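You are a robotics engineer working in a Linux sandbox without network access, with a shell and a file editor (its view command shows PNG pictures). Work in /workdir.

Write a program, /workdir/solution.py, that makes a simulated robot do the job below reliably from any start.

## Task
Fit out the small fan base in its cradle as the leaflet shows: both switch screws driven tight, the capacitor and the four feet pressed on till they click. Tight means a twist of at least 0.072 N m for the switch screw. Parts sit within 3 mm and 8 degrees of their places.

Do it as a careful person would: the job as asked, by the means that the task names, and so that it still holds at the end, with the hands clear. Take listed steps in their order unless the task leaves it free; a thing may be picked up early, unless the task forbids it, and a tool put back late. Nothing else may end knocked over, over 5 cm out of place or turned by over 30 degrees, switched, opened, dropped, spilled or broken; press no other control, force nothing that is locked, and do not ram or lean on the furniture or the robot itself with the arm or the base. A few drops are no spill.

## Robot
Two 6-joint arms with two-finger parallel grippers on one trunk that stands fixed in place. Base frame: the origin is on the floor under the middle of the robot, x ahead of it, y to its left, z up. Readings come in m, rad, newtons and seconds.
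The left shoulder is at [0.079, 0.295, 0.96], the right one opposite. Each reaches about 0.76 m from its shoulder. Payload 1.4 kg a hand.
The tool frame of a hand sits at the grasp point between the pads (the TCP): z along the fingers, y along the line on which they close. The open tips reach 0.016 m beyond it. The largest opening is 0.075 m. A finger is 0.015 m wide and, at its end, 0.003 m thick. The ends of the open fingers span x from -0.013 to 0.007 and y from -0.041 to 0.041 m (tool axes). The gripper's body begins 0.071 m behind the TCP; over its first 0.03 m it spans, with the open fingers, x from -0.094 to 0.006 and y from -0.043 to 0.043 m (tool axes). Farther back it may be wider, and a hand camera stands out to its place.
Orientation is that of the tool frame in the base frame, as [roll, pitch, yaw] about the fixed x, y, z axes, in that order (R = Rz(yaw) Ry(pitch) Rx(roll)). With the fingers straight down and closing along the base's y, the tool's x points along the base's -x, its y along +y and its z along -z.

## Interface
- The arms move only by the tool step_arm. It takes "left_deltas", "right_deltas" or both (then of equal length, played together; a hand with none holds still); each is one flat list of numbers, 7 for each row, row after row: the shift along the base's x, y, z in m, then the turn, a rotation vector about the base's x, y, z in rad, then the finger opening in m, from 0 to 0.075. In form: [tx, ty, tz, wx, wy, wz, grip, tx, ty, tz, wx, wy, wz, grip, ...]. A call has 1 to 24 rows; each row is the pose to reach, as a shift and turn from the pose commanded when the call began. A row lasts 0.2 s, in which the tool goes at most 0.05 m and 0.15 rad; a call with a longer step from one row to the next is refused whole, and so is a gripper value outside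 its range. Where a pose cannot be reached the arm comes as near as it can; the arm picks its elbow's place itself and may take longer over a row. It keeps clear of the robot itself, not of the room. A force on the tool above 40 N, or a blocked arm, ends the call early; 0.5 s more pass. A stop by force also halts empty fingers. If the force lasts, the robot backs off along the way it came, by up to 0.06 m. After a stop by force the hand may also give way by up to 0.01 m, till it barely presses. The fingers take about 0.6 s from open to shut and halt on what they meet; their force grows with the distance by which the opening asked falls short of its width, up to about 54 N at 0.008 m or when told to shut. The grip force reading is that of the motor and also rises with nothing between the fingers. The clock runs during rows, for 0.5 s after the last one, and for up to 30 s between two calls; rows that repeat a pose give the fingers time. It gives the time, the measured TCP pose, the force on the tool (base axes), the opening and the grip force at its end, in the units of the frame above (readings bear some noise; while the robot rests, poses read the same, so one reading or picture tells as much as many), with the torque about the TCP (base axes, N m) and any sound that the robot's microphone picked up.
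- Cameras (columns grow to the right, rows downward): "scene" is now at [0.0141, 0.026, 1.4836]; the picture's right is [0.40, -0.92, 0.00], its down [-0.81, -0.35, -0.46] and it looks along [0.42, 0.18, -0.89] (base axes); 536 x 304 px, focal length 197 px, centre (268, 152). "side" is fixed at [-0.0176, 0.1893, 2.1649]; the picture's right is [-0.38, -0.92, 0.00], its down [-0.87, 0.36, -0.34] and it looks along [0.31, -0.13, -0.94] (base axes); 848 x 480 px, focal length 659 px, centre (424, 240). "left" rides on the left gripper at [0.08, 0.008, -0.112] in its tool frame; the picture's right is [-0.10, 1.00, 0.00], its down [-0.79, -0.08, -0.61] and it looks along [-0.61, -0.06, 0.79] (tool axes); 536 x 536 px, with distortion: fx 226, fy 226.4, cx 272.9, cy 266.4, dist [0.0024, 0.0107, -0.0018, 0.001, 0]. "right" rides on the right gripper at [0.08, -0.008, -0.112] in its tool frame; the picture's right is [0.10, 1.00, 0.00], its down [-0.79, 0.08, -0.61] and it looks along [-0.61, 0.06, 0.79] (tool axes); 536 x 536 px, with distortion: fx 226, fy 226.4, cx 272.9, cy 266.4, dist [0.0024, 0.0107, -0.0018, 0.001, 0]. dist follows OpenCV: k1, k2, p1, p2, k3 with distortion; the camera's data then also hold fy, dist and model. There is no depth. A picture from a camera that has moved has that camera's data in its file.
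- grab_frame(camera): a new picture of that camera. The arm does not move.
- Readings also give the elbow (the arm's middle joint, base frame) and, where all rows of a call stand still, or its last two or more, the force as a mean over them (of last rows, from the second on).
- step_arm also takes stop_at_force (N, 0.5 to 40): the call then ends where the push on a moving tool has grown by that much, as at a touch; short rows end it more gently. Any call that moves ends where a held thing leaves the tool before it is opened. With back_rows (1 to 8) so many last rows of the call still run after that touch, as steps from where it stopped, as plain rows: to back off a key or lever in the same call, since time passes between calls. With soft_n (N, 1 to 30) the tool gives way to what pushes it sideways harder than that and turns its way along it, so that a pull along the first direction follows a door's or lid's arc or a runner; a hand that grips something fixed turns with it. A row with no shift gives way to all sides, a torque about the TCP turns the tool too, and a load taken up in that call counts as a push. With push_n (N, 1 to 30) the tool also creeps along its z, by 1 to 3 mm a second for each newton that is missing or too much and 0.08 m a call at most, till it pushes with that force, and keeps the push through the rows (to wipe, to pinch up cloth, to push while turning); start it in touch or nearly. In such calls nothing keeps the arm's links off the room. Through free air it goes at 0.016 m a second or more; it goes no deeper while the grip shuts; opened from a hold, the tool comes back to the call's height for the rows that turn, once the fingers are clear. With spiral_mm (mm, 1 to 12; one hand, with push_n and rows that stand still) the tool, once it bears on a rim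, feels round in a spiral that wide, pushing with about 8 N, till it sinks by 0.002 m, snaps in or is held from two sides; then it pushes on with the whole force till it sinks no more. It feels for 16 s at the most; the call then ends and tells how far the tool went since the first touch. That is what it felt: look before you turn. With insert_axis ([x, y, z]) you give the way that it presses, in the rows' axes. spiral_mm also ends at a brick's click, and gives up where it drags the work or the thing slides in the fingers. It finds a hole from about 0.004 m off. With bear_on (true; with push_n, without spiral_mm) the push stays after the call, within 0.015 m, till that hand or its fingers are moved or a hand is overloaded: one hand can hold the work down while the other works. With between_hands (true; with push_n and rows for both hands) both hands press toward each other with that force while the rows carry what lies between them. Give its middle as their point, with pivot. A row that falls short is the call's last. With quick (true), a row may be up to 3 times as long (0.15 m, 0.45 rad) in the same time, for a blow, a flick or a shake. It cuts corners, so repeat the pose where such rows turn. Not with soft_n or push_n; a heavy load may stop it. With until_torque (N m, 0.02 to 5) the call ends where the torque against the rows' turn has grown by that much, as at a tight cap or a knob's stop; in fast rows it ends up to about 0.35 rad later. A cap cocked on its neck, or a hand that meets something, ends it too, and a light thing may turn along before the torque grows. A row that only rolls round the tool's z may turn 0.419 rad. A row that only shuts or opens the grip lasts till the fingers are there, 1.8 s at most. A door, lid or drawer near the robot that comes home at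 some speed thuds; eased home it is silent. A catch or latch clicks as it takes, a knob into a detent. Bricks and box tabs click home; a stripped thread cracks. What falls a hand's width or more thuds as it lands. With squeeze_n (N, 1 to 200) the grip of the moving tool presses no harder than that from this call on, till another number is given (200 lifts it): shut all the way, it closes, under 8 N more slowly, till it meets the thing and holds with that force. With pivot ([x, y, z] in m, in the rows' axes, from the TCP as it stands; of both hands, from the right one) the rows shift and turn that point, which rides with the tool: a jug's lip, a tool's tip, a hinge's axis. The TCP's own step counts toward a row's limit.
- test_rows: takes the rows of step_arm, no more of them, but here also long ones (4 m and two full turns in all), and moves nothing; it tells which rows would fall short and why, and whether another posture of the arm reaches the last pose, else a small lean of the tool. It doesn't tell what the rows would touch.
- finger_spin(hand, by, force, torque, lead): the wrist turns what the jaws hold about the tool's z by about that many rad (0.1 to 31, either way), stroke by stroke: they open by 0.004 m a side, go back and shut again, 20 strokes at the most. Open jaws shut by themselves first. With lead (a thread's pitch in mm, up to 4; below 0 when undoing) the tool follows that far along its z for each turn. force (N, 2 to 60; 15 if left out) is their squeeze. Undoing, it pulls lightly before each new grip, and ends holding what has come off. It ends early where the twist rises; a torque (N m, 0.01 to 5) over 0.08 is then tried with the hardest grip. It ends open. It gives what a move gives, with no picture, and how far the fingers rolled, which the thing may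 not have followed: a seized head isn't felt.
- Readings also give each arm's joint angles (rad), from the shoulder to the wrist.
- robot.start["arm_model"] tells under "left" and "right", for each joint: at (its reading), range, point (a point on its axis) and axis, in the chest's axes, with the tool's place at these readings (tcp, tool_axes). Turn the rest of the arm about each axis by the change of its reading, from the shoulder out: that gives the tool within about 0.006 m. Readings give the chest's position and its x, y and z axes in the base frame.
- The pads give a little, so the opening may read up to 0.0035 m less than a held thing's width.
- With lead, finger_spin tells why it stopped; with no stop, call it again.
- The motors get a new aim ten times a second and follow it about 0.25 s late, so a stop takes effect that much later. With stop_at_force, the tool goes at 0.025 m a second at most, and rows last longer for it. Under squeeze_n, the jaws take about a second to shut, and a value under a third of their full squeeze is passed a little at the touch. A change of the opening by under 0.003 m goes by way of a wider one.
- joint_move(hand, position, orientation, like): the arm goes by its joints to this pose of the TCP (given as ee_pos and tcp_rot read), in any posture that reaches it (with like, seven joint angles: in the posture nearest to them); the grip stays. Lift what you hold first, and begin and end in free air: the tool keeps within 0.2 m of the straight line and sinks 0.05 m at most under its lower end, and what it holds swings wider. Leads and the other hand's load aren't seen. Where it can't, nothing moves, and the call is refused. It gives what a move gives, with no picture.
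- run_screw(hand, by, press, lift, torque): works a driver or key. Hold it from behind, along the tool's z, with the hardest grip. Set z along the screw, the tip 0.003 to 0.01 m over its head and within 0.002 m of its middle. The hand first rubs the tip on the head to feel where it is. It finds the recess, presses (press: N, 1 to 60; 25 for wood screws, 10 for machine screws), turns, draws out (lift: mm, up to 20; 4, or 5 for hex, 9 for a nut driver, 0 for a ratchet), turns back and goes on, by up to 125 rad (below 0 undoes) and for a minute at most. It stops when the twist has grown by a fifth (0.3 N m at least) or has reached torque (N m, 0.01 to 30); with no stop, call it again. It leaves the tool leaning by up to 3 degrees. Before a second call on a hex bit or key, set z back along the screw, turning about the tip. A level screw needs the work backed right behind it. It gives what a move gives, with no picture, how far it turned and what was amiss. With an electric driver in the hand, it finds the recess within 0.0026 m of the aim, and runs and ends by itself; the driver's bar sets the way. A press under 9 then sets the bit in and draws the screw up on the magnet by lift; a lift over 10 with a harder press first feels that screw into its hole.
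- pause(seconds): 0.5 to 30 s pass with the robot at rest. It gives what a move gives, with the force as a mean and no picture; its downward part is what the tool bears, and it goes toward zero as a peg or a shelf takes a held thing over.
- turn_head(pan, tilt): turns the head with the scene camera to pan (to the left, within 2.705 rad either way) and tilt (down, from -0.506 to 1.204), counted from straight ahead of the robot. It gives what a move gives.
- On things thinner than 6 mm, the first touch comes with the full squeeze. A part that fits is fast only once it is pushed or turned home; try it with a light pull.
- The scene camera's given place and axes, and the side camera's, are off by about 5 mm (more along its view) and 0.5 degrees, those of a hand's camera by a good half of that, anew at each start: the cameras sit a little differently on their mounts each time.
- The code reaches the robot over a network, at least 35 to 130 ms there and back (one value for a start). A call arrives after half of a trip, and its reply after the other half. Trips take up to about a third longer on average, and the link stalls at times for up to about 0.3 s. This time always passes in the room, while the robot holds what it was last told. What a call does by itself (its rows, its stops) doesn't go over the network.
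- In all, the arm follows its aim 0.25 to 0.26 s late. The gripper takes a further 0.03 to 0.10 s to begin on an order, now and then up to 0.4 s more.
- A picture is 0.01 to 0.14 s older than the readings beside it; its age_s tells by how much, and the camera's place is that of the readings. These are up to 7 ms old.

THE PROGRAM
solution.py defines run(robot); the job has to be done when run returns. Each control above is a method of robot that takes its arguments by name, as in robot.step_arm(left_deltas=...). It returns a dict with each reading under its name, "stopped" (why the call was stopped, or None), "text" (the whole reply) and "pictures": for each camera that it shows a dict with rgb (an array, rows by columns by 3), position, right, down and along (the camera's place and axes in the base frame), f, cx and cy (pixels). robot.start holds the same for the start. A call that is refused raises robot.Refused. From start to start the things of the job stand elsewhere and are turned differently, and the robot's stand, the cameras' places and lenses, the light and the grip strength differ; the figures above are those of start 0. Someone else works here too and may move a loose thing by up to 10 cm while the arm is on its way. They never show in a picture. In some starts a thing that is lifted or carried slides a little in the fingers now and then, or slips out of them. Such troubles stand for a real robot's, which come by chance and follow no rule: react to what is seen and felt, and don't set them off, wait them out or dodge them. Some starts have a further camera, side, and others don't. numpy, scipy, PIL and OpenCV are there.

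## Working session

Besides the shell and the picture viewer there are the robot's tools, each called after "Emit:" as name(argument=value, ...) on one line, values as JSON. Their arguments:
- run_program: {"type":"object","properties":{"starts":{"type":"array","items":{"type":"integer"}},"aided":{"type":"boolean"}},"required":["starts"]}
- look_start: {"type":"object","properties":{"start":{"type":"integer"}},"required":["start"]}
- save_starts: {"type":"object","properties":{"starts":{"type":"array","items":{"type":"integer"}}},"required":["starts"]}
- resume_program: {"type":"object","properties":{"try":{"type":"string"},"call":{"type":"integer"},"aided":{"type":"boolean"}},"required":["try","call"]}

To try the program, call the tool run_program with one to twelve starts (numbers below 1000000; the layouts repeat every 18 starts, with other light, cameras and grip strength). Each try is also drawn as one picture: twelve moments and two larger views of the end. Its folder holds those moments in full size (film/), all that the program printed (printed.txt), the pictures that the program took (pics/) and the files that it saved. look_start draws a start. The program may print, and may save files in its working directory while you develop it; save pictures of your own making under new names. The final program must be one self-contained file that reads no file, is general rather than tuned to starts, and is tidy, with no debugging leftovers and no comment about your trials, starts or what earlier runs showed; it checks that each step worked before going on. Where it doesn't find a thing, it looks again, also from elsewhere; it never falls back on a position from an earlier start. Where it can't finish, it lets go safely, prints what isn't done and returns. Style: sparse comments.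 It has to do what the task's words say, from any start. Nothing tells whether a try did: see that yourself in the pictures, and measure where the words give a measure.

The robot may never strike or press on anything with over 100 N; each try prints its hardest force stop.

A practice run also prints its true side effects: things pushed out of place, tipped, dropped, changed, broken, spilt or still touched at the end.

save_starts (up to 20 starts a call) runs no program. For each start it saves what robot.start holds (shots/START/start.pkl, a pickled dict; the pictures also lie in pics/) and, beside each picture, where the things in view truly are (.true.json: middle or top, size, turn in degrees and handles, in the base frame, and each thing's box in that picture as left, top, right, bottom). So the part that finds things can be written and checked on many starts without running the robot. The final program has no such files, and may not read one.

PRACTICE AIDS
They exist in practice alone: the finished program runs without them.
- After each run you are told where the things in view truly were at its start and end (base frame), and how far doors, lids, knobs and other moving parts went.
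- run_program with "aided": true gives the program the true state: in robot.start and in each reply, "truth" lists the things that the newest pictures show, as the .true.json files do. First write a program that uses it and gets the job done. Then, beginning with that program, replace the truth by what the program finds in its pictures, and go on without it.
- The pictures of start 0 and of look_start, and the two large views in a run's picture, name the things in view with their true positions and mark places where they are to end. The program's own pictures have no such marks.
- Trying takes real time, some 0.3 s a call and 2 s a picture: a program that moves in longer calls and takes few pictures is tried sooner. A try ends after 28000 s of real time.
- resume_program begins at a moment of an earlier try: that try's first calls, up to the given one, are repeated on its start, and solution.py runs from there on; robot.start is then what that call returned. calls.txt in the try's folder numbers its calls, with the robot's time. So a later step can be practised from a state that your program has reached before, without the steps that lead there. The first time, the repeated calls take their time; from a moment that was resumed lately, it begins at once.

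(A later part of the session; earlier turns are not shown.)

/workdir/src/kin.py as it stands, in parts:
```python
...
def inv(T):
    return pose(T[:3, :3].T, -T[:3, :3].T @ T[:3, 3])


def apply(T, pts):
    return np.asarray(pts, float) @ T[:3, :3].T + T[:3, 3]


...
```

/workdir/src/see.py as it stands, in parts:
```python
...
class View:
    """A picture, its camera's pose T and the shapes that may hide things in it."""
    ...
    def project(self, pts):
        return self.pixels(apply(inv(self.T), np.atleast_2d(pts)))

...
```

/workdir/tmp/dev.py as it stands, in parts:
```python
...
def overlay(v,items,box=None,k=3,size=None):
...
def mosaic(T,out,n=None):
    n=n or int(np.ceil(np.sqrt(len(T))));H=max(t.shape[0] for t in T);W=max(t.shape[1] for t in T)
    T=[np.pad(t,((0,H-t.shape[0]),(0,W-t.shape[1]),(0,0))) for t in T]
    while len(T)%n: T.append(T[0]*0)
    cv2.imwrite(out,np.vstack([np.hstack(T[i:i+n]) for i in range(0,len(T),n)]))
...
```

```bash
cd /workdir && cat src/shape.py src/see.py
```

```text
# ---------------------------------------------------------------- shapes (dimensions in mm)

MM = 1e-3


def rect(w, d, r=0.0, at=(0, 0)):
    if r <= 0:
        return np.array([[w, -d], [w, d], [-w, d], [-w, -d]]) / 2 + at
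    a = np.linspace(0, math.pi / 2, 5)
    arcs = [np.c_[sx * (w / 2 - r) + r * np.cos(a + k * math.pi / 2), sy * (d / 2 - r) + r * np.sin(a + k * math.pi / 2)]
            for k, (sx, sy) in enumerate([(1, 1), (-1, 1), (-1, -1), (1, -1)])]
    return np.vstack(arcs) + at


def disc(d, at=(0, 0), n=16):
    a = np.arange(n) * 2 * math.pi / n
    return np.c_[np.cos(a), np.sin(a)] * d / 2 * 2 / (1 + math.cos(math.pi / n)) + at


class Shape:
    """Convex solids, and points along the edges that a camera can see."""

    def __init__(self, step=2.0):
        self.step, self.solids, self.faces, self.rows = step, [], [], []

    def edge(self, a, b, n1, n2, outline_only):
        k = max(1, round(np.linalg.norm(b - a) / self.step + 0.013))
        for s in (np.arange(k) + 0.5) / k:
            self.rows.append(np.r_[(a + s * (b - a)) * MM, unit(b - a), n1, n2, outline_only])

    def prism(self, low, z0, z1, high=None, T=None, edges='tbs', solid=True, inward=False):
        """edges: t, b, s for the top, bottom and sides; a capital takes them only where they form an outline."""
        T = np.eye(4) if T is None else T
        high = low if high is None else high
        n = len(low)
        A, B = apply(T, np.c_[low, np.full(n, z0)]), apply(T, np.c_[high, np.full(n, z1)])
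        A2, B2, up = np.roll(A, -1, 0), np.roll(B, -1, 0), T[:3, 2]
        N = np.cross(B2 - A, B - A2)
        N *= (-1 if inward else 1) / np.linalg.norm(N, axis=1)[:, None]
        for i in range(n):
            if 't' in edges.lower():
                self.edge(B[i], B2[i], up, N[i], 'T' in edges)
            if 'b' in edges.lower():
                self.edge(A[i], A2[i], -up, N[i], 'B' in edges)
            if 's' in edges.lower():
                self.edge(A[i], B[i], N[i - 1], N[i], 'S' in edges or N[i - 1] @ N[i] > 0.8)
        if solid:
            normals = np.vstack([N, up, -up])
            self.solids.append(np.c_[normals, np.sum(normals * np.vstack([A, B[0], A[0]]), 1) * MM])
            self.faces.append([np.array([A[i], A2[i], B2[i], B[i]]) * MM for i in range(n)] + [B * MM, A[::-1] * MM])
        return self

    def mark(self, poly, z, T=None):
        T = np.eye(4) if T is None else T
        A = apply(T, np.c_[poly, np.full(len(poly), z)])
        for a, b in zip(A, np.roll(A, -1, 0)):
            self.edge(a, b, T[:3, 2], T[:3, 2], False)
        return self

    def done(self):
        E = np.array(self.rows).reshape(-1, 13)
        self.P, self.tan, self.n1, self.n2, self.outline = E[:, :3], E[:, 3:6], E[:, 6:9], E[:, 9:12], E[:, 12] > 0
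        self.corners = [np.vstack(f[-2:]) for f in self.faces]
        self.balls = np.array([np.r_[c.mean(0), np.linalg.norm(c - c.mean(0), axis=1).max()] for c in self.corners])
        return self

    def blocks(self, pts, eye, grow=0.0):
        """Which of the points are hidden from the eye."""
        hid = np.zeros(len(pts), bool)
        ray = eye - pts
        length = np.linalg.norm(ray, axis=1)
        ray = ray / length[:, None]
        for planes, ball in zip(self.solids, self.balls):
            to = ball[:3] - pts
            along = np.sum(to * ray, 1)
            near = np.nonzero((np.sum(to * to, 1) - np.maximum(along, 0) ** 2 < (ball[3] + 2 * abs(grow)) ** 2) & ~hid)[0]
            if len(near):
                rate = ray[near] @ planes[:, :3].T
                t = (planes[:, 3] + grow - pts[near] @ planes[:, :3].T) / np.where(abs(rate) < 1e-9, 1e-9, rate)
                enter = np.where(rate <= -1e-9, t, 0).max(1).clip(0)
                leave = np.minimum(np.where(rate > -1e-9, t, 9).min(1), length[near])
                hid[near] = leave > enter
        return hid

    def seen(self, eye):
        ray = eye - self.P
        ray /= np.linalg.norm(ray, axis=1)[:, None]
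        f1, f2 = np.sum(ray * self.n1, 1), np.sum(ray * self.n2, 1)
        idx = np.nonzero(np.where(self.outline, (f1 > 0) != (f2 > 0), np.maximum(f1, f2) > 0.05))[0]
        return idx[~self.blocks(self.P[idx] + ray[idx] * 4e-4, eye, -5e-5)]

    def depth(self, pts):
        """Signed distance of the points from the solids (never more than the true one)."""
        d = np.full(len(pts), 1.0)
        for planes in self.solids:
            d = np.minimum(d, (pts @ planes[:, :3].T - planes[:, 3]).max(1))
        return d


# ---------------------------------------------------------------- pictures

class View:
    """A picture, its camera's pose T and the shapes that may hide things in it."""

    def __init__(self, pic):
        self.rgb = pic['rgb']
        self.f = np.array([pic['f'], pic.get('fy', pic['f'])], float)
        self.c = np.array([pic['cx'], pic['cy']], float)
        self.dist = np.array(pic.get('dist', np.zeros(5)), float)
        U, _, V = np.linalg.svd(np.array([pic['right'], pic['down'], pic['along']], float).T)
        self.told = pose(U @ V, pic['position'])
        self.T = self.told.copy()
        self.img = cv2.GaussianBlur(self.rgb.astype(np.float32), (0, 0), 0.6)
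        self.img *= 170 / max(np.percentile(self.img, 90), 20)
        self.hiders = []

    def pixels(self, X):
        x, y = (X[:, :2] / np.maximum(X[:, 2:], 1e-3)).clip(-3, 3).T
        k1, k2, p1, p2, k3 = self.dist
        r = x * x + y * y
        g = 1 + r * (k1 + r * (k2 + r * k3))
        return np.c_[x * g + 2 * p1 * x * y + p2 * (r + 2 * x * x), y * g + p1 * (r + 2 * y * y) + 2 * p2 * x * y] * self.f + self.c

    def project(self, pts):
        return self.pixels(apply(inv(self.T), np.atleast_2d(pts)))

    def rays(self, uv):
        K = np.array([[self.f[0], 0, self.c[0]], [0, self.f[1], self.c[1]], [0, 0, 1]])
        n = cv2.undistortPoints(np.asarray(uv, float).reshape(-1, 1, 2), K, self.dist)[:, 0]
        return np.c_[n, np.ones(len(n))] @ self.T[:3, :3].T

    def on_level(self, uv, z):
        d = self.rays(uv)
        return self.T[:3, 3] + d * ((z - self.T[2, 3]) / np.minimum(d[:, 2], -1e-3))[:, None]

    def inside(self, uv, rim=3):
        h, w = self.rgb.shape[:2]
        return (uv[:, 0] > rim) & (uv[:, 0] < w - 1 - rim) & (uv[:, 1] > rim) & (uv[:, 1] < h - 1 - rim)

    def hidden(self, pts, but=None):
        hid = np.zeros(len(pts), bool)
        for shape, T, grow in self.hiders:
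            if T is not but:
                back = inv(T)
                hid |= shape.blocks(apply(back, pts), apply(back, self.T[:3, 3]), grow)
        return hid

    def colours(self, uv):
        uv = np.asarray(uv, np.float32)
        rows = uv.reshape(len(uv), -1, 2)
        out = cv2.remap(self.img, rows[..., 0], rows[..., 1], cv2.INTER_LINEAR, borderMode=cv2.BORDER_REPLICATE)
        return out.reshape(uv.shape[:-1] + (3,))

    def visible(self, shape, T):
        idx = shape.seen(apply(inv(T), self.T[:3, 3]))
        pts = apply(T, shape.P[idx])
        X = apply(inv(self.T), pts)
        ok = self.inside(self.pixels(X)) & (X[:, 2] > 0.01)
        ok[ok] = ~self.hidden(pts[ok])
        return idx[ok]

    def contour(self, shape, T, idx):
        M = inv(self.T) @ T
        X = apply(M, shape.P[idx])
        uv = self.pixels(X)
        t = self.pixels(X + shape.tan[idx] @ M[:3, :3].T * 1e-4) - uv
        t /= np.linalg.norm(t, axis=1)[:, None] + 1e-12
        return X, uv, t[:, ::-1] * (1, -1)

    def edges(self, uv, n, reach):
        """For each point the offset along its normal to the likeliest edge, and that edge's contrast."""
        s = np.arange(-math.ceil(reach * 2) - 2, math.ceil(reach * 2) + 3) * 0.5
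        line = uv[:, None] + n[:, None] * s[:, None]
        t = (n[:, ::-1] * (1, -1))[:, None]
        c = (self.colours(line) + self.colours(line + t * 0.8) + self.colours(line - t * 0.8)) / 3
        g = np.linalg.norm(c[:, 2:] - c[:, :-2], axis=2)
        mid, s = g[:, 1:-1], s[2:-2]
        score = np.sqrt(mid) * ((mid >= g[:, :-2]) & (mid > g[:, 2:])) * np.exp(-0.7 * (s / reach) ** 2)
        k, i = score.argmax(1), np.arange(len(uv))
        a, b, c = g[i, k], g[i, k + 1], g[i, k + 2]
        return s[k] + 0.25 * (a - c) / np.minimum(a - 2 * b + c, -1e-6), b * (score[i, k] > 0)


def twist(x):
    return pose(rot(x[3:]), x[:3])


def untwist(T):
    return np.r_[T[:3, 3], rotvec(T[:3, :3])]


class Fit:
    def __init__(self, T, info, share, count):
        self.T, self.info, self.share, self.count = T, info, share, count


def fit_edges(shape, T, views, sigma, reaches=(5, 3, 2, 1.5, 1.5), prior=None):
    """Move a shape onto the pictures' edges. sigma: how far it may stray from the prior, in its own axes."""
    prior = T if prior is None else prior
    stiff = np.diag(1 / np.square(sigma)) if np.ndim(sigma) == 1 else sigma
    info, share, count, seen = np.zeros((6, 6)), 0.0, 0, None
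    for turn, reach in enumerate(reaches):
        if turn % 2 == 0:
            seen = [v.visible(shape, T) for v in views]
        J, r, g = [], [], []
        for v, idx in zip(views, seen):
            if len(idx):
                X, uv, n = v.contour(shape, T, idx)
                off, contrast = v.edges(uv, n, reach)
                m = n * v.f / X[:, 2:]
                m = np.c_[m, -np.sum(m * X[:, :2], 1) / X[:, 2]] @ v.T[:3, :3].T @ T[:3, :3]
                J.append(np.c_[m, np.cross(shape.P[idx], m)])
                r.append(off)
                g.append(contrast)
        if not J:
            return Fit(T, info, 0.0, 0)
        J, r, g = np.vstack(J), np.concatenate(r), np.concatenate(g)
        trust = np.clip((g - 3) / 20, 0, 1)
        x, away = np.zeros(6), untwist(inv(prior) @ T)
        for scale in (0.6 * reach, 0.35 * reach, 0.25 * reach):
            w = trust / (1 + ((r - J @ x) / scale) ** 2) ** 2 / max(0.6, 0.3 * reach) ** 2
            info = J.T @ (J * w[:, None])
            x = np.linalg.solve(info + stiff, J.T @ (w * r) - stiff @ away)
        T = T @ twist(x)
        count = len(r)
        share = float(np.mean((abs(r - J @ x) < 0.8) & (g > 6)))
    return Fit(T, info, share, count)


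def swing_to_match(shape, T, view, span, rolls=(0.0,)):
    """Turn the camera so that the shape's edges lie on the picture's; the search covers span pixels either way."""
    img = cv2.GaussianBlur(view.img, (0, 0), 1.0)
    gx, gy = cv2.Sobel(img, cv2.CV_32F, 1, 0, scale=0.125), cv2.Sobel(img, cv2.CV_32F, 0, 1, scale=0.125)
    maps = []
    for a in np.arange(8) * math.pi / 8:
        along = np.linalg.norm(gx * math.cos(a) + gy * math.sin(a), axis=2)
        across = np.linalg.norm(gy * math.cos(a) - gx * math.sin(a), axis=2)
        maps.append(cv2.GaussianBlur(np.clip(along - across, 0, 12), (0, 0), 1.2))
    maps = np.pad(np.array(maps), ((0, 0), (1, 1), (1, 1)))
    idx = view.visible(shape, T)
    if len(idx) < 20:
        return view.T
    idx = idx[::max(1, len(idx) // 250)]
    X, uv, n = view.contour(shape, T, idx)
    kind = np.round(np.arctan2(n[:, 1], n[:, 0]) * 8 / math.pi).astype(int) % 8
    aim = unit(X.mean(0))
    a = unit(np.cross(aim, EY))
    steps = np.arange(-span, span + 1, 2.5) / view.f[0]
    turns = np.array([i * a + j * np.cross(aim, a) + r * aim for i in steps for j in steps for r in rolls])
    R = Rotation.from_rotvec(turns).as_matrix()
    px = np.round(view.pixels(np.einsum('kij,nj->kni', R, X).reshape(-1, 3))).astype(int).reshape(len(R), -1, 2) + 1
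    score = maps[kind, px[..., 1].clip(0, maps.shape[1] - 1), px[..., 0].clip(0, maps.shape[2] - 1)].sum(1)
    return view.T @ pose(R[score.argmax()].T)
```

```bash
cd /workdir && cat src/devarm.py tmp/dev.py tmp/fitbase.py tmp/e.py
```

```text
import pickle, json, time
np.set_printoptions(precision=4,suppress=True,linewidth=200)
DOWN=np.diag([-1.,1,-1])
def read_pose(o,h): return pose(Rotation.from_euler('xyz',o[h+'_tcp_rot']).as_matrix(),o[h+'_ee_pos'])
class DArm:
    def __init__(s,robot,h,start=None):
        s.r=robot;s.h=h;s.c=Chain(start or robot.start,h);s.cmd=read_pose(robot.start,h);s.g=0.075;s.log=[];s.o=robot.start
    def go(s,T,g=None,hold=1,step=0.04,quiet=False,**kw):
        if g is not None: s.g=g
        q,room=s.c.ik(T)
        if room<0.01:
            print('UNREACHABLE',T[:3,3],q,room);return None
        dp=T[:3,3]-s.cmd[:3,3]; w=rotvec(T[:3,:3]@s.cmd[:3,:3].T)
        n=int(max(1,np.ceil(np.linalg.norm(dp)/step),np.ceil(np.linalg.norm(w)/0.13)))
        rows=[]
        for i in range(1,n+1): rows+=list(dp*i/n)+list(w*i/n)+[s.g]
        rows+=rows[-7:]*hold
        o=s.r.step_arm(**{s.h+'_deltas':[float(x) for x in rows]},**kw)
        s.cmd=T;s.o=o
        M=read_pose(o,s.h);qm=s.c.ik(M)[0]
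        extra=[l for l in o['text'].split('\n') if not l.startswith(('left','right','chest','head','t:'))]
        if not quiet: print('go',T[:3,3],'err',(M[:3,3]-T[:3,3])*1e3,'dq',(qm-q)*1e3,'F',o[s.h+'_wrist_force'],o['stopped'],extra)
        s.log.append(('go',T,{k:v for k,v in o.items() if k!='pictures'}))
        return o
    def snap(s,cam=None):
        o=s.r.grab_frame(camera=cam or s.h)
        s.log.append(('snap',o['pictures'][cam or s.h],{k:v for k,v in s.o.items() if k!='pictures'},o.get('truth')))
        return o
    def cam_at(s,p,tilt,az,spin=0):
        R=rot(EZ*az)@rot(-EY*tilt)@DOWN@rot(EZ*spin)
        return pose(R,np.array(p)-R@np.array([0.08,0.008*s.c.side,-0.112]))
import sys,pickle,json,glob,time,os
for f in os.environ.get('SRC','kin shape see').split(): exec(open(f'/workdir/src/{f}.py').read())
np.set_printoptions(precision=2,suppress=True,linewidth=170)
def read_pose(o,h): return pose(Rotation.from_euler('xyz',o[h+'_tcp_rot']).as_matrix(),o[h+'_ee_pos'])
def overlay(v,items,box=None,k=3,size=None):
    if box is None:
        uv=np.vstack([v.project(apply(T,s.P)) for s,T in items[:1]]);lo=uv.min(0);hi=uv.max(0);c=(lo+hi)/2;r=max(hi-lo)/2*1.15+8
        box=[int(c[0]-r),int(c[1]-r),int(c[0]-r)+int(2*r),int(c[1]-r)+int(2*r)]
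    x0,y0,x1,y1=box
    if size: k=size/(x1-x0)
    M=np.array([[k,0,k*(0.5-x0)-0.5],[0,k,k*(0.5-y0)-0.5]])
    im=cv2.warpAffine(v.rgb,M,(int(round((x1-x0)*k)),int(round((y1-y0)*k))),flags=cv2.INTER_CUBIC).astype(np.float32)
    im=(255*np.clip(im/max(np.percentile(im,99.5),1),0,1)**0.8).astype(np.uint8)[...,::-1].copy()
    for j,(s,T) in enumerate(items):
        idx=v.visible(s,T)
        if len(idx)==0: continue
        for p in v.project(apply(T,s.P[idx]))@M[:,:2].T+M[:,2]:
            cv2.circle(im,(int(p[0]*16),int(p[1]*16)),12,[(255,0,255),(0,255,0),(0,0,255),(255,128,0)][j%4],-1,cv2.LINE_AA,4)
    return im[::-1,::-1].copy() if v.rgb.shape[0]==536 else im
def mosaic(T,out,n=None):
    n=n or int(np.ceil(np.sqrt(len(T))));H=max(t.shape[0] for t in T);W=max(t.shape[1] for t in T)
    T=[np.pad(t,((0,H-t.shape[0]),(0,W-t.shape[1]),(0,0))) for t in T]
    while len(T)%n: T.append(T[0]*0)
    cv2.imwrite(out,np.vstack([np.hstack(T[i:i+n]) for i in range(0,len(T),n)]))
def refine(build,par,free,obs,sig,iters=6,reach=(3,2,2,1.5,1.5,1.5,1.5,1.5),psig=2.0):
    """obs: list of [views,T]; poses marginalised, shape parameters shared"""
    par=dict(par);p0=dict(par)
    for it in range(iters):
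        S=build(par);D=[]
        for k in free:
            S2=build({**par,k:par[k]+1e-4});D.append((S2.P-S.P)/1e-4 if S2.P.shape==S.P.shape else S.P*0)
        D=np.array(D);H=np.eye(len(free))/psig**2;b=np.array([p0[k]-par[k] for k in free])/psig**2;res=[]
        for ob in obs:
            if len(ob)<3: ob.append(ob[1])
            f=fit_edges(S,ob[1],ob[0],sig,reaches=(reach[it],1.5),prior=ob[2]);ob[1]=T=f.T
            JJ=[];rr=[];ww=[]
            for v in ob[0]:
                idx=v.visible(S,T)
                if len(idx)==0: continue
                X,uv,n=v.contour(S,T,idx);off,g=v.edges(uv,n,reach[it])
                m=n*v.f/X[:,2:];m=np.c_[m,-np.sum(m*X[:,:2],1)/X[:,2]]@v.T[:3,:3].T@T[:3,:3]
                JJ.append(np.c_[m,np.cross(S.P[idx],m),np.einsum('kni,ni->nk',D[:,idx],m)]);rr.append(off)
                ww.append(np.clip((g-3)/20,0,1)/(1+(off/(0.45*reach[it]))**2)**2/0.36)
            if not JJ: continue
            J=np.vstack(JJ);r=np.concatenate(rr);w=np.concatenate(ww)
            A=J.T@(J*w[:,None]);c=J.T@(w*r);st=np.diag(1/np.square(sig));A[:6,:6]+=st;c[:6]-=st@untwist(inv(ob[2])@T)
            G=A[6:,:6]@np.linalg.inv(A[:6,:6]);H+=A[6:,6:]-G@A[:6,6:];b+=c[6:]-G@c[:6]
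            res.append((np.sqrt((w*r*r).sum()/w.sum()),f.share))
        x=np.linalg.solve(H,b)
        for k,d in zip(free,x): par[k]+=d*1.3
    sd=np.sqrt(np.diag(np.linalg.inv(H)))
    print('rms,share',np.mean(res,0),' '.join(f'{k}={par[k]:.2f}({s:.2f})' for k,s in zip(free,sd)))
    return par
def plot(xs,ys,title='',cols=None,size=(330,240),line=False):
    W,H=size;im=np.full((H,W,3),255,np.uint8);xs=np.asarray(xs,float);ys=np.asarray(ys,float)
    x0,x1,y0,y1=xs.min(),xs.max()+1e-9,ys.min(),ys.max()+1e-9
    f=lambda x,y:(int(35+(x-x0)/(x1-x0)*(W-45)),int(H-20-(y-y0)/(y1-y0)*(H-40)))
    if x0<0<x1: cv2.line(im,f(0,y0),f(0,y1),(200,200,200))
    if y0<0<y1: cv2.line(im,f(x0,0),f(x1,0),(200,200,200))
    if ys.ndim==1: ys=ys[:,None]
    for k in range(ys.shape[1]):
      for i,(x,y) in enumerate(zip(xs,ys[:,k])):
        c=[(255,0,0),(0,0,255),(0,160,0),(0,0,0),(200,0,200),(0,180,180)][k if cols is None else int(cols[i])]
        cv2.circle(im,f(x,y),2,c,-1)
        if line and i: cv2.line(im,f(xs[i-1],ys[i-1,k]),f(x,y),c)
    for t,p in ((title,(60,12)),(f'{y1:.3g}',(0,24)),(f'{y0:.3g}',(0,H-20)),(f'{x0:.3g}',(30,H-4)),(f'{x1:.3g}',(W-45,H-4))): cv2.putText(im,t,p,0,0.42,(0,0,0),1)
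    return im
exec(open('/workdir/tmp/dev.py').read())
def build(p):
    s=Shape(3.0);top=80
    s.prism(rect(p['W'],200,p['r']),p['zb'],top,edges='tBS',solid=False)
    s.prism(rect(p['W']-2*p['t'],200-2*p['t'],p['r']-p['t']),p['zf'],top,edges='t',solid=False,inward=True)
    s.rows=[r for r in s.rows if not (r[0]>0.06 and abs(r[1])<0.01 and r[2]>0.07)]
    o,i=rect(p['W'],200,p['r']),rect(p['W']-2*p['t'],200-2*p['t'],p['r']-p['t'])
    for k in range(len(o)):
        s.prism(np.array([i[k-1],o[k-1],o[k],i[k]]),p['zb'],top,edges='')
    s.prism(rect(p['W'],200,p['r']),p['zb']-0.5,p['zb']-0.3,edges='',solid=False)
    for sx in (-1,1):
        for sy in (-1,1):
            at=(sx*p['a'],sy*p['b'])
            s.prism(disc(p['pd'],at),p['zf'],p['zp'],edges='t').mark(disc(p['ph'],at),p['zp'])
        s.prism(rect(p['bw'],p['bl'],3,(p['kx'],sx*p['by'])),p['zf'],p['bz'],edges='t').mark(disc(p['hd'],(p['kx'],sx*p['hy']),12),p['bz'])
    for k in (-1.5,-0.5,0.5,1.5):
        s.prism(rect(p['sw'],p['sl'],0,(p['kx'],k*p['pitch'])),p['zs'],p['zf'],edges='TB',solid=False,inward=True)
    s.mark(disc(p['cd'],(p['cx'],0),24),p['zf'])
    return s.done()
par=dict(W=150,r=20,t=3,zb=37,zf=40,zs=38,a=56,b=80.5,pd=13.5,ph=6.6,zp=77,bw=15,bl=22,kx=-34,by=57,bz=50,hd=5,hy=61.5,sw=20.4,sl=16.3,pitch=21.7,cd=23.5,cx=43)
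BASES={9:(0.371,0.499,45),14:(0.468,0.133,0),5:(0.615,0.046,0),16:(0.512,0.035,0)}
HAND=Shape().prism(rect(100,130,0,(-45,0)),-200,-60,edges='')
def hand(g):
    s=Shape().prism(rect(100,130,0,(-45,0)),-200,-66,edges='')
    for y in (-1,1): s.prism(rect(60,40,0,(-25,y*(g*500+20))),-70,16,rect(10,4,0,(0,y*(g*500+2))),edges='')
    return s.done()
if __name__=='__main__':
  S=build(par);obs=[];meta=[];ims=[]
  for st in (9,14,16,5):
    start,logs=pickle.load(open(f'runs/005_start{st}/log.pkl','rb'))
    x,y,a=BASES[st];B=flat(x,y,0.74,math.radians(a))
    for h,log in logs.items():
        for i,e in enumerate(log):
            if e[0]!='snap': continue
            v=View(e[1]);tool=read_pose(e[2],h);C=inv(v.told)@tool;H=hand(e[2][h+'_finger_gap'])
            v.hiders=[(H,v.T@C,0.003)]
            v.T=swing_to_match(S,B,v,35,(-0.06,-0.03,0,0.03,0.06));v.hiders=[(H,v.T@C,0.003)]
            f=fit_edges(S,B,[v],[.02]*3+[.1]*3,reaches=(10,8,6,5,4,3,2,2))
            v.T=B@inv(f.T)@v.T;v.hiders=[(H,v.T@C,0.003)]
            if f.share>0.35: obs.append([[v],B]);meta.append((st,h,log[i-1][1],e[2],log[i-2][2] if log[i-2][0]=='snap' else None))
            print(round(f.share,2),end=' ')
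  print(len(obs))
  par=refine(build,par,list(par),obs,[.02]*3+[.1]*3,iters=7)
  S=build(par);out=[]
  for ob,m in zip(obs,meta):
      v=ob[0][0];f=fit_edges(S,ob[1],[v],[.02]*3+[.1]*3)
      out.append(dict(start=m[0],hand=m[1],cmd=m[2],o=m[3],cam_in_base=inv(f.T)@v.T,told=v.told,share=f.share,info=f.info));ob[1]=f.T
  print(np.array([o['share'] for o in out]))
  pickle.dump(out,open('tmp/calib.pkl','wb'))
  pickle.dump([(ob[0][0].__dict__,ob[1]) for ob in obs],open('tmp/baseviews.pkl','wb')) if 0 else None
  mosaic([overlay(ob[0][0],[(S,ob[1])],size=780) for ob in obs[3:140:36]],'tmp/a.png')
BASES={9:(0.371,0.499,45),14:(0.468,0.133,0),5:(0.615,0.046,0),16:(0.512,0.035,0),3:(0.525,0.133,0),2:(0.442,0.428,45)}
HEADS={9:0.977,14:0.244,5:-0.211,16:-0.042,3:0.272,2:0.616}
PTS=np.array([[0,0.041,0.016],[0,-0.041,0.016],[0,0,0.016],[0.1,0,-0.1],[0.07,0,-0.095],[0.03,0,-0.12],[-0.094,0.06,-0.07],[-0.094,-0.06,-0.07],[0,0.06,-0.07],[0,-0.06,-0.07],[-0.03,0.07,-0.04],[-0.03,-0.07,-0.04],[-0.044,0,-0.12],[-0.044,0,-0.17],[-0.044,0,-0.22]])
def safe(T,B):
    P=apply(inv(B)@T,PTS)
    near=(abs(P[:,0])<0.12)&(abs(P[:,1])<0.145)
    drv=np.hypot(P[:,0]-0.1,P[:,1]+0.28)<0.1
    return (P[:,2]>0.80).all() and not (near&(P[:,2]<0.855)).any() and (P[:,2]>0.74+(P[:,0]-0.12)*1.45+0.03).all() and not (drv&(P[:,2]<0.93)).any() and (apply(T,PTS)[:,0]>0.15).all()
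def ok(A,T0,T,B): return all(safe(between(T0,T,k),B) and A.c.ik(between(T0,T,k))[1]>0.05 for k in np.linspace(0.05,1,14)) and np.linalg.norm(rotvec(T[:3,:3]@T0[:3,:3].T))<2.2
def view(A,B,target,dist,rng,a,steep=-0.5,g=0.075):
    for it in range(6000):
        R=rot(EZ*(a+rng.uniform(-2.3,2.3)))@rot(-EY*rng.uniform(-0.1,1.0))@rot(EX*rng.normal(0,0.15))@DOWN
        d=R@unit([-rng.uniform(-0.05,0.45),rng.uniform(-0.5,0.5),1])
        if d[2]>steep: continue
        p=np.array(target)-d*rng.uniform(*dist)*(1+it/3000)
        T=pose(R,p-R@np.array([0.08,0,-0.112]))
        if not safe(T,B) or A.c.ik(T)[1]<0.05: continue
        U0,U1=shifted(A.cmd,(0,0,max(0,0.9-A.cmd[2,3]))),shifted(T,(0,0,max(0,0.9-T[2,3])))
        if ok(A,A.cmd,T,B): way=[T]
        elif ok(A,A.cmd,U0,B) and ok(A,U0,U1,B) and ok(A,U1,T,B): way=[U0,U1,T]
        else: continue
        for W in way: A.go(W,quiet=True,hold=2,g=g)
        A.snap();return True
    print('no view',target)
FR=np.array([9,30,18,16,16,12])*1e-3
def joints(A,qs,**kw):
    rows=[]
    kw['quick']=True
    for q in qs:
        T=A.c.fk(q);rows+=list(T[:3,3]-A.cmd[:3,3])+list(rotvec(T[:3,:3]@A.cmd[:3,:3].T))+[A.g]
    o=A.r.step_arm(**{A.h+'_deltas':[float(x) for x in rows]},**kw);A.cmd=T;A.o=o
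    return A.c.ik(read_pose(o,A.h))[0]
def run(robot):
    s=min(HEADS,key=lambda k:abs(HEADS[k]-robot.start['head pan, tilt'][0]))
    x,y,a=BASES[s];a=math.radians(a);B=flat(x,y,0,a)
    rng=np.random.default_rng(s)
    arms={h:DArm(robot,h) for h in HANDS};L,Rr=arms['left'],arms['right']
    def park(A): A.go(pose(rot(EZ*0.5*A.c.side)@DOWN,(0.27,0.42*A.c.side,1.0)),quiet=True)
    for A in arms.values():
        A.go(pose(A.cmd[:3,:3],(A.cmd[0,3],A.cmd[1,3],0.99)),quiet=True);park(A)
    extra=[]
    if s in(9,14,2):
        for i in range(10): L.log.append(('tag','base'));view(L,B,apply(B,(0,0,0.79)),(0.17,0.28),rng,a,-0.7)
        things=[(t['name'],t['centre']) for t in robot.start['truth']]
        seen={}
        for n,c in things+[('driver',apply(B,(0.1,-0.28,0.83))),('block',apply(B,(-0.035,-0.225,0.76)))]:
            if np.hypot(c[0]-0.06,c[1]-0.3)>0.62 or seen.get(n,0)>=1 or 'fan' in n: continue
            seen[n]=1
            for i in range(2 if 'key' in n else 4):
                L.log.append(('tag',n,c));view(L,B,c,(0.15,0.19) if n in('driver','vented base plate','block') else (0.08,0.11),rng,a)
    if s==16:
        for i in range(16):
            for it in range(100000):
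                TL=pose(rot(EZ*rng.uniform(-2,1))@rot(-EY*rng.uniform(0,1.3))@rot(EZ*rng.uniform(-1.5,1.5))@DOWN,(rng.uniform(0.3,0.45),rng.uniform(-0.1,0.1),rng.uniform(0.92,1.0)))
                want=[[0,1,0],[0,-1,0],[0,0,1],[-1,0,0.3],[0.3,1,0.4],[0.3,-1,0.4],[-0.5,1,0.5],[1,0,0.7]][i%8]
                d=-TL[:3,:3]@unit(np.array(want)+rng.normal(0,0.12,3))
                R=rot(EZ*rng.uniform(-1,2))@rot(-EY*rng.uniform(0,1.5))@rot(EZ*rng.uniform(-1.5,1.5))@DOWN
                dt=R.T@d
                if dt[2]<0.75 or dt[0]>0.1 or dt[0]<-0.35: continue
                p=apply(TL,(-0.02,0,-0.02))-d*rng.uniform(0.15,0.2)
                TR=pose(R,p-R@np.array([0.08,0,-0.112]))
                if not(safe(TL,B) and safe(TR,B)) or min(L.c.ik(TL)[1],Rr.c.ik(TR)[1])<0.05: continue
                if np.linalg.norm(apply(TL,PTS)[:,None]-apply(TR,PTS),axis=2).min()<0.075: continue
                WR=shifted(TR,(0,-0.15,0))
                if Rr.c.ik(WR)[1]<0.05 or not ok(L,L.cmd,TL,B) or not ok(Rr,Rr.cmd,WR,B) or not ok(Rr,WR,TR,B): continue
                if min(np.linalg.norm(apply(TL,PTS)[:,None]-apply(between(WR,TR,k),PTS),axis=2).min() for k in (0.3,0.6,0.8))<0.07: continue
                break
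            else: print('none',i);continue
            Rr.go(WR,quiet=True);L.go(TL,quiet=True,g=0.04 if i<8 else 0.015);Rr.go(TR,quiet=True,hold=2);Rr.snap();L.o=Rr.o;L.snap();Rr.go(WR,quiet=True)
    if s==3:
        T0=pose(rot(-EY*0.35)@DOWN,(0.5,0.13,0.87));q0=L.c.ik(T0)[0]
        L.go(T0,quiet=True);qm=joints(L,[q0]*2)
        for name in ('ff','decay12','decay20','decay2row','const'):
            for i in range(10):
                qt=q0+rng.normal(0,0.012,6)
                if name=='ff': qs=[qt+FR*np.sign(qt-qm)]*3
                sg=np.array([1,1,-1,1,1,1])
                if name=='decay12': qs=[qt+FR*sg*k*(-1)**j for j,k in enumerate(np.linspace(2.0,0.8,12))]+[qt]
                if name=='decay20': qs=[qt+FR*sg*k*(-1)**j for j,k in enumerate(np.linspace(2.5,0.8,22))]+[qt]
                if name=='decay2row': qs=[qt+FR*sg*k*(-1)**j for j,k in enumerate(np.linspace(1.5,0.8,11)) for _ in (0,1)]+[qt]
                if name=='const': qs=[qt+FR*sg*1.6*(-1)**j for j in range(12)]+[qt]
                qm=joints(L,qs);e=(L.c.fk(qm)-L.c.fk(qt))[:3,3]
                extra.append((name,qt,qm,e,L.o['left_wrist_force'],L.o['t']))
                if name in('decay20','ff'): L.snap()
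        for j in range(6):
            qm=joints(L,[q0+FR*sg*k*(-1)**j for j,k in enumerate(np.linspace(2.5,0.8,22))]+[q0])
            for k in list(np.arange(0.6,1.9,0.1))+[0]+list(-np.arange(0.0,1.3,0.1)):
                qc=q0+np.eye(6)[j]*FR*k;qm=joints(L,[qc]);extra.append(('ramp',j,qc,qm,L.o['left_wrist_force'],L.o['left_ft_torque']))
    pickle.dump((robot.start,{h:A.log for h,A in arms.items()},extra),open('log.pkl','wb'))
```

View /workdir/start0/pics/000_side.png

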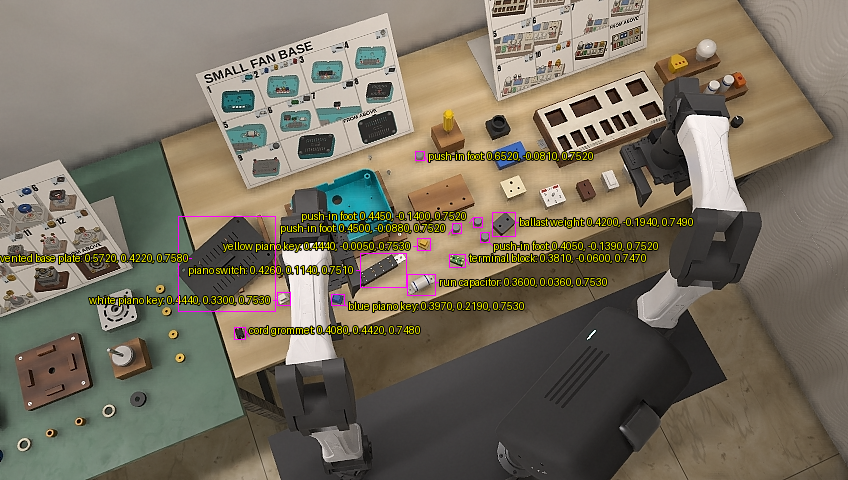

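```bash
cd /workdir && cat > tmp/l.py <<'E'
exec(open('/workdir/tmp/dev.py').read())
for st in (9,14,2):
    start,logs,extra=pickle.load(open(f'runs/006_start{st}/log.pkl','rb'))
    tag=None;out=[]
    for e in logs['left']:
        if e[0]=='tag': tag=e[1]
        if e[0]=='snap': out.append(tag)
    import collections
    print(st,collections.Counter(out))
print(json.dumps(start['truth'],indent=0)[:1500])
E
python tmp/l.py
```

```text
9 Counter({'base': 10, 'piano switch': 4, 'ballast weight': 4, 'terminal block': 4, 'cord grommet': 4, 'vented base plate': 4, 'switch screw': 4, 'run capacitor': 4, 'push-in foot': 4, 'plate rest': 4, 'driver': 4, 'block': 4, 'red piano key': 2, 'white piano key': 2, 'yellow piano key': 2, 'blue piano key': 2})
14 Counter({'base': 10, 'piano switch': 4, 'ballast weight': 4, 'terminal block': 4, 'cord grommet': 4, 'vented base plate': 4, 'switch screw': 4, 'run capacitor': 4, 'push-in foot': 4, 'block': 4, 'red piano key': 2, 'white piano key': 2, 'yellow piano key': 2, 'blue piano key': 2})
2 Counter({'base': 10, 'piano switch': 4, 'ballast weight': 4, 'terminal block': 4, 'cord grommet': 4, 'vented base plate': 4, 'switch screw': 4, 'run capacitor': 4, 'push-in foot': 4, 'block': 4, 'red piano key': 2, 'white piano key': 2, 'yellow piano key': 2, 'blue piano key': 2})
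[
{
"name": "red piano key",
"centre": [
0.333,
0.214,
0.753
],
"size": [
0.019,
0.023,
0.026
],
"yaw": 179.0,
"tilt": 0,
"foot_top_z": [
0.74,
0.766
]
},
{
"name": "white piano key",
"centre": [
0.138,
0.537,
0.753
],
"size": [
0.019,
0.023,
0.026
],
"yaw": -44.0,
"tilt": 0,
"foot_top_z": [
0.74,
0.766
]
},
{
"name": "yellow piano key",
"centre": [
0.176,
0.432,
0.753
],
"size": [
0.019,
0.023,
0.026
],
"yaw": 179.0,
"tilt": 0,
"foot_top_z": [
0.74,
0.766
]
},
{
"name": "blue piano key",
"centre": [
0.303,
0.35,
0.753
],
"size": [
0.019,
0.023,
0.026
],
"yaw": 175.0,
"tilt": 0,
"foot_top_z": [
0.74,
0.766
]
},
{
"name": "piano switch",
"centre": [
0.402,
0.262,
0.751
],
"size": [
0.138,
0.028,
0.022
],
"yaw": -45.0,
"tilt": 0,
"foot_top_z": [
0.74,
0.761
]
},
{
"name": "ballast weight",
"centre": [
0.609,
0.367,
0.749
],
"size": [
0.044,
0.034,
0.018
],
"yaw": -165.0,
"tilt": 0,
"foot_top_z": [
0.74,
0.758
]
},
{
"name": "terminal block",
"centre": [
0.559,
0.103,
0.747
],
"size": [
0.032,
0.016,
0.014
],
"yaw": 112.0,
"tilt": 0,
"foot_top_z": [
0.74,
0.754
]
},
{
"name": "cord grommet",
"centre": [
0.309,
0.486,
0.748
],
"size": [
0.022,
0.013,
0.015
],
"yaw": 149.0,
"tilt": 0,
"foot_top_z": [
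0.74,
0.755
]
},
{
"name": "vented base plate",
"centre": [
0.248,
0.639,
0.757
],
"size": [
0.193,
0.143,
0.012
],
"yaw": 67.0,
"tilt": 6,
"foot_top_z": [
0.739,
0.775
]
},
{
"name": "switch screw",
"centre": [
0.421,
0.134,
0.748
],
"size": [
0.009,
0.009,
0.016
],
"yaw": 177.0,
"ti
```

```bash
cd /workdir && cat > tmp/close.py <<'E'
exec(open('/workdir/tmp/dev.py').read())
def load():
    out=[]
    for st in (9,14,2):
        start,logs,extra=pickle.load(open(f'runs/006_start{st}/log.pkl','rb'))
        tag=None
        for e in logs['left']:
            if e[0]=='tag': tag=e
            if e[0]=='snap':
                tr=[t for t in start['truth'] if t['name']==tag[1]]
                out.append(dict(st=st,name=tag[1],c=np.array(tag[2]) if len(tag)>2 else None,pic=e[1],o=e[2],truth=tr[0] if tr else None,all=start['truth']))
    return out
def crop(d,r,size=330):
    v=View(d['pic']);uv=v.project(d['c'])[0];z=apply(inv(v.T),d['c'])[2];R=int(r*226/z)
    return overlay(v,[],box=[int(uv[0]-R),int(uv[1]-R),int(uv[0]-R)+2*R,int(uv[1]-R)+2*R],size=size)
if __name__=='__main__':
    D=load();T=[]
    r=float(sys.argv[1]);size=int(sys.argv[2]);n=int(sys.argv[3])
    for name in sys.argv[4:]:
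        T+=[crop(d,r,size) for d in D if name in d['name']][:n]
    mosaic(T,'tmp/a.png',4)
E
python tmp/close.py 0.028 300 12 key; cp tmp/a.png tmp/b.png; python tmp/close.py 0.075 400 8 "piano switch"
```

```text
(no output)
```

View /workdir/tmp/b.png

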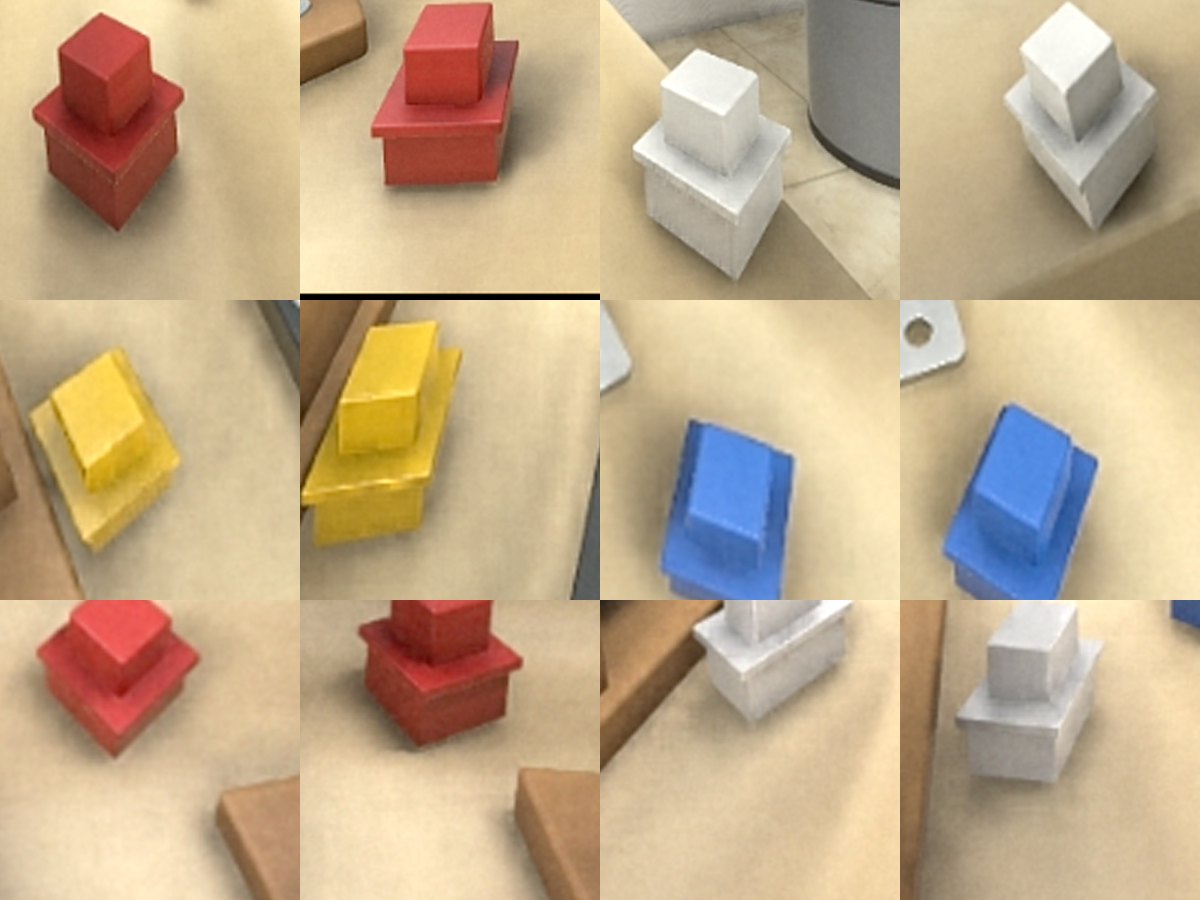

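View /workdir/tmp/a.png

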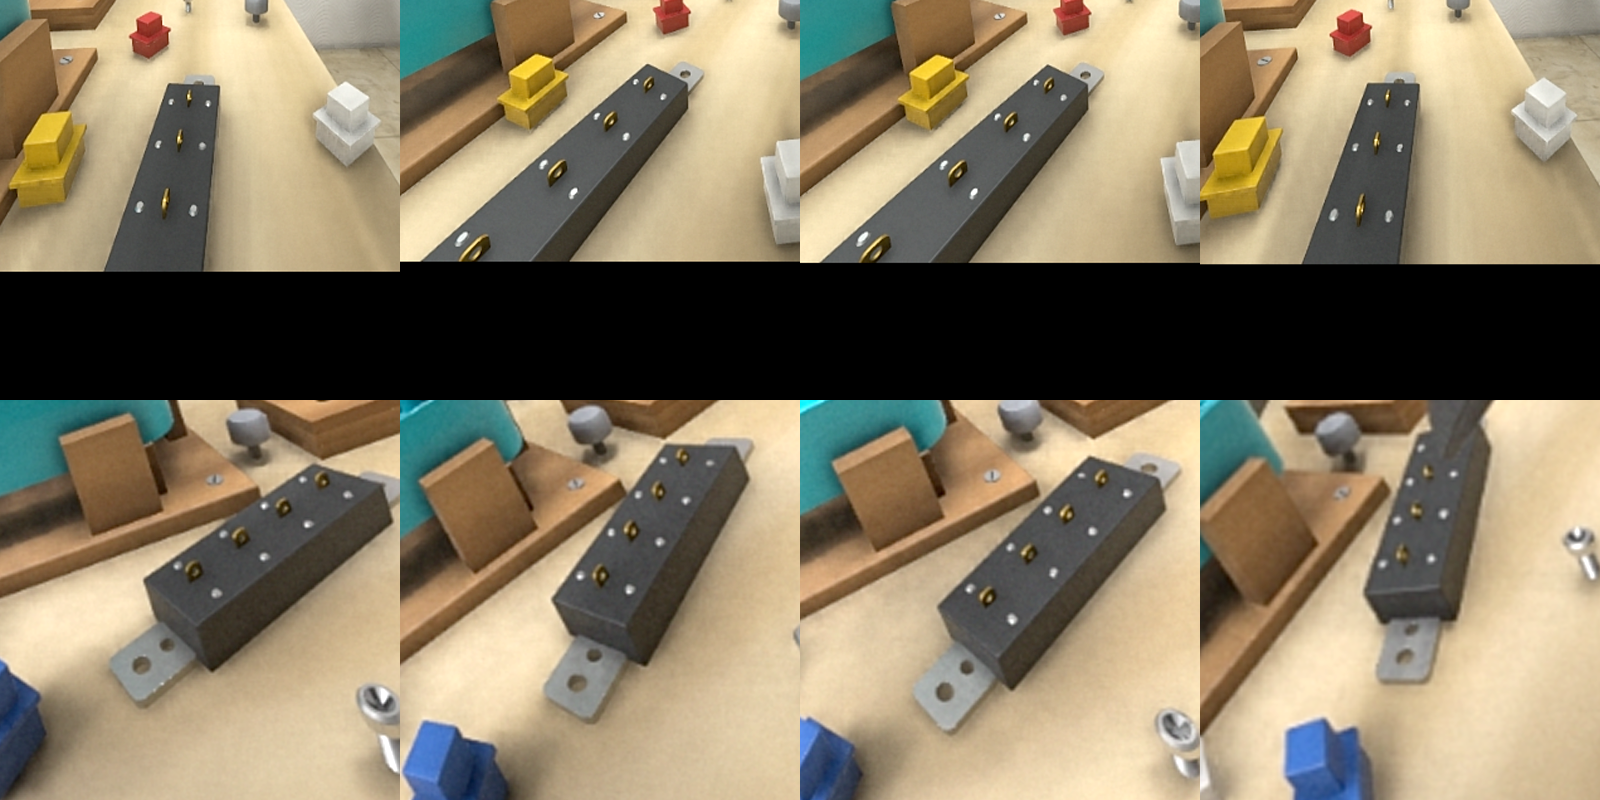

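```bash
cd /workdir && cat > tmp/c2.py <<'E'
exec(open('/workdir/tmp/close.py').read().split("if __name__")[0])
D=load()
def pick(name,r,ids,size=320): 
    L=[d for d in D if name in d['name']];return [crop(L[i],r,size) for i in ids]
T=pick('weight',0.042,(0,2,5,9))+pick('terminal',0.034,(0,2,5,9))+pick('grommet',0.026,(0,2,5,9))
mosaic(T,'tmp/a.png',4)
T=pick('capac',0.05,(0,2,5,9))+pick('foot',0.026,(0,2,5,9))+pick('screw',0.022,(0,2,5,9))
mosaic(T,'tmp/b.png',4)
E
python tmp/c2.py
```

```text
(no output)
```

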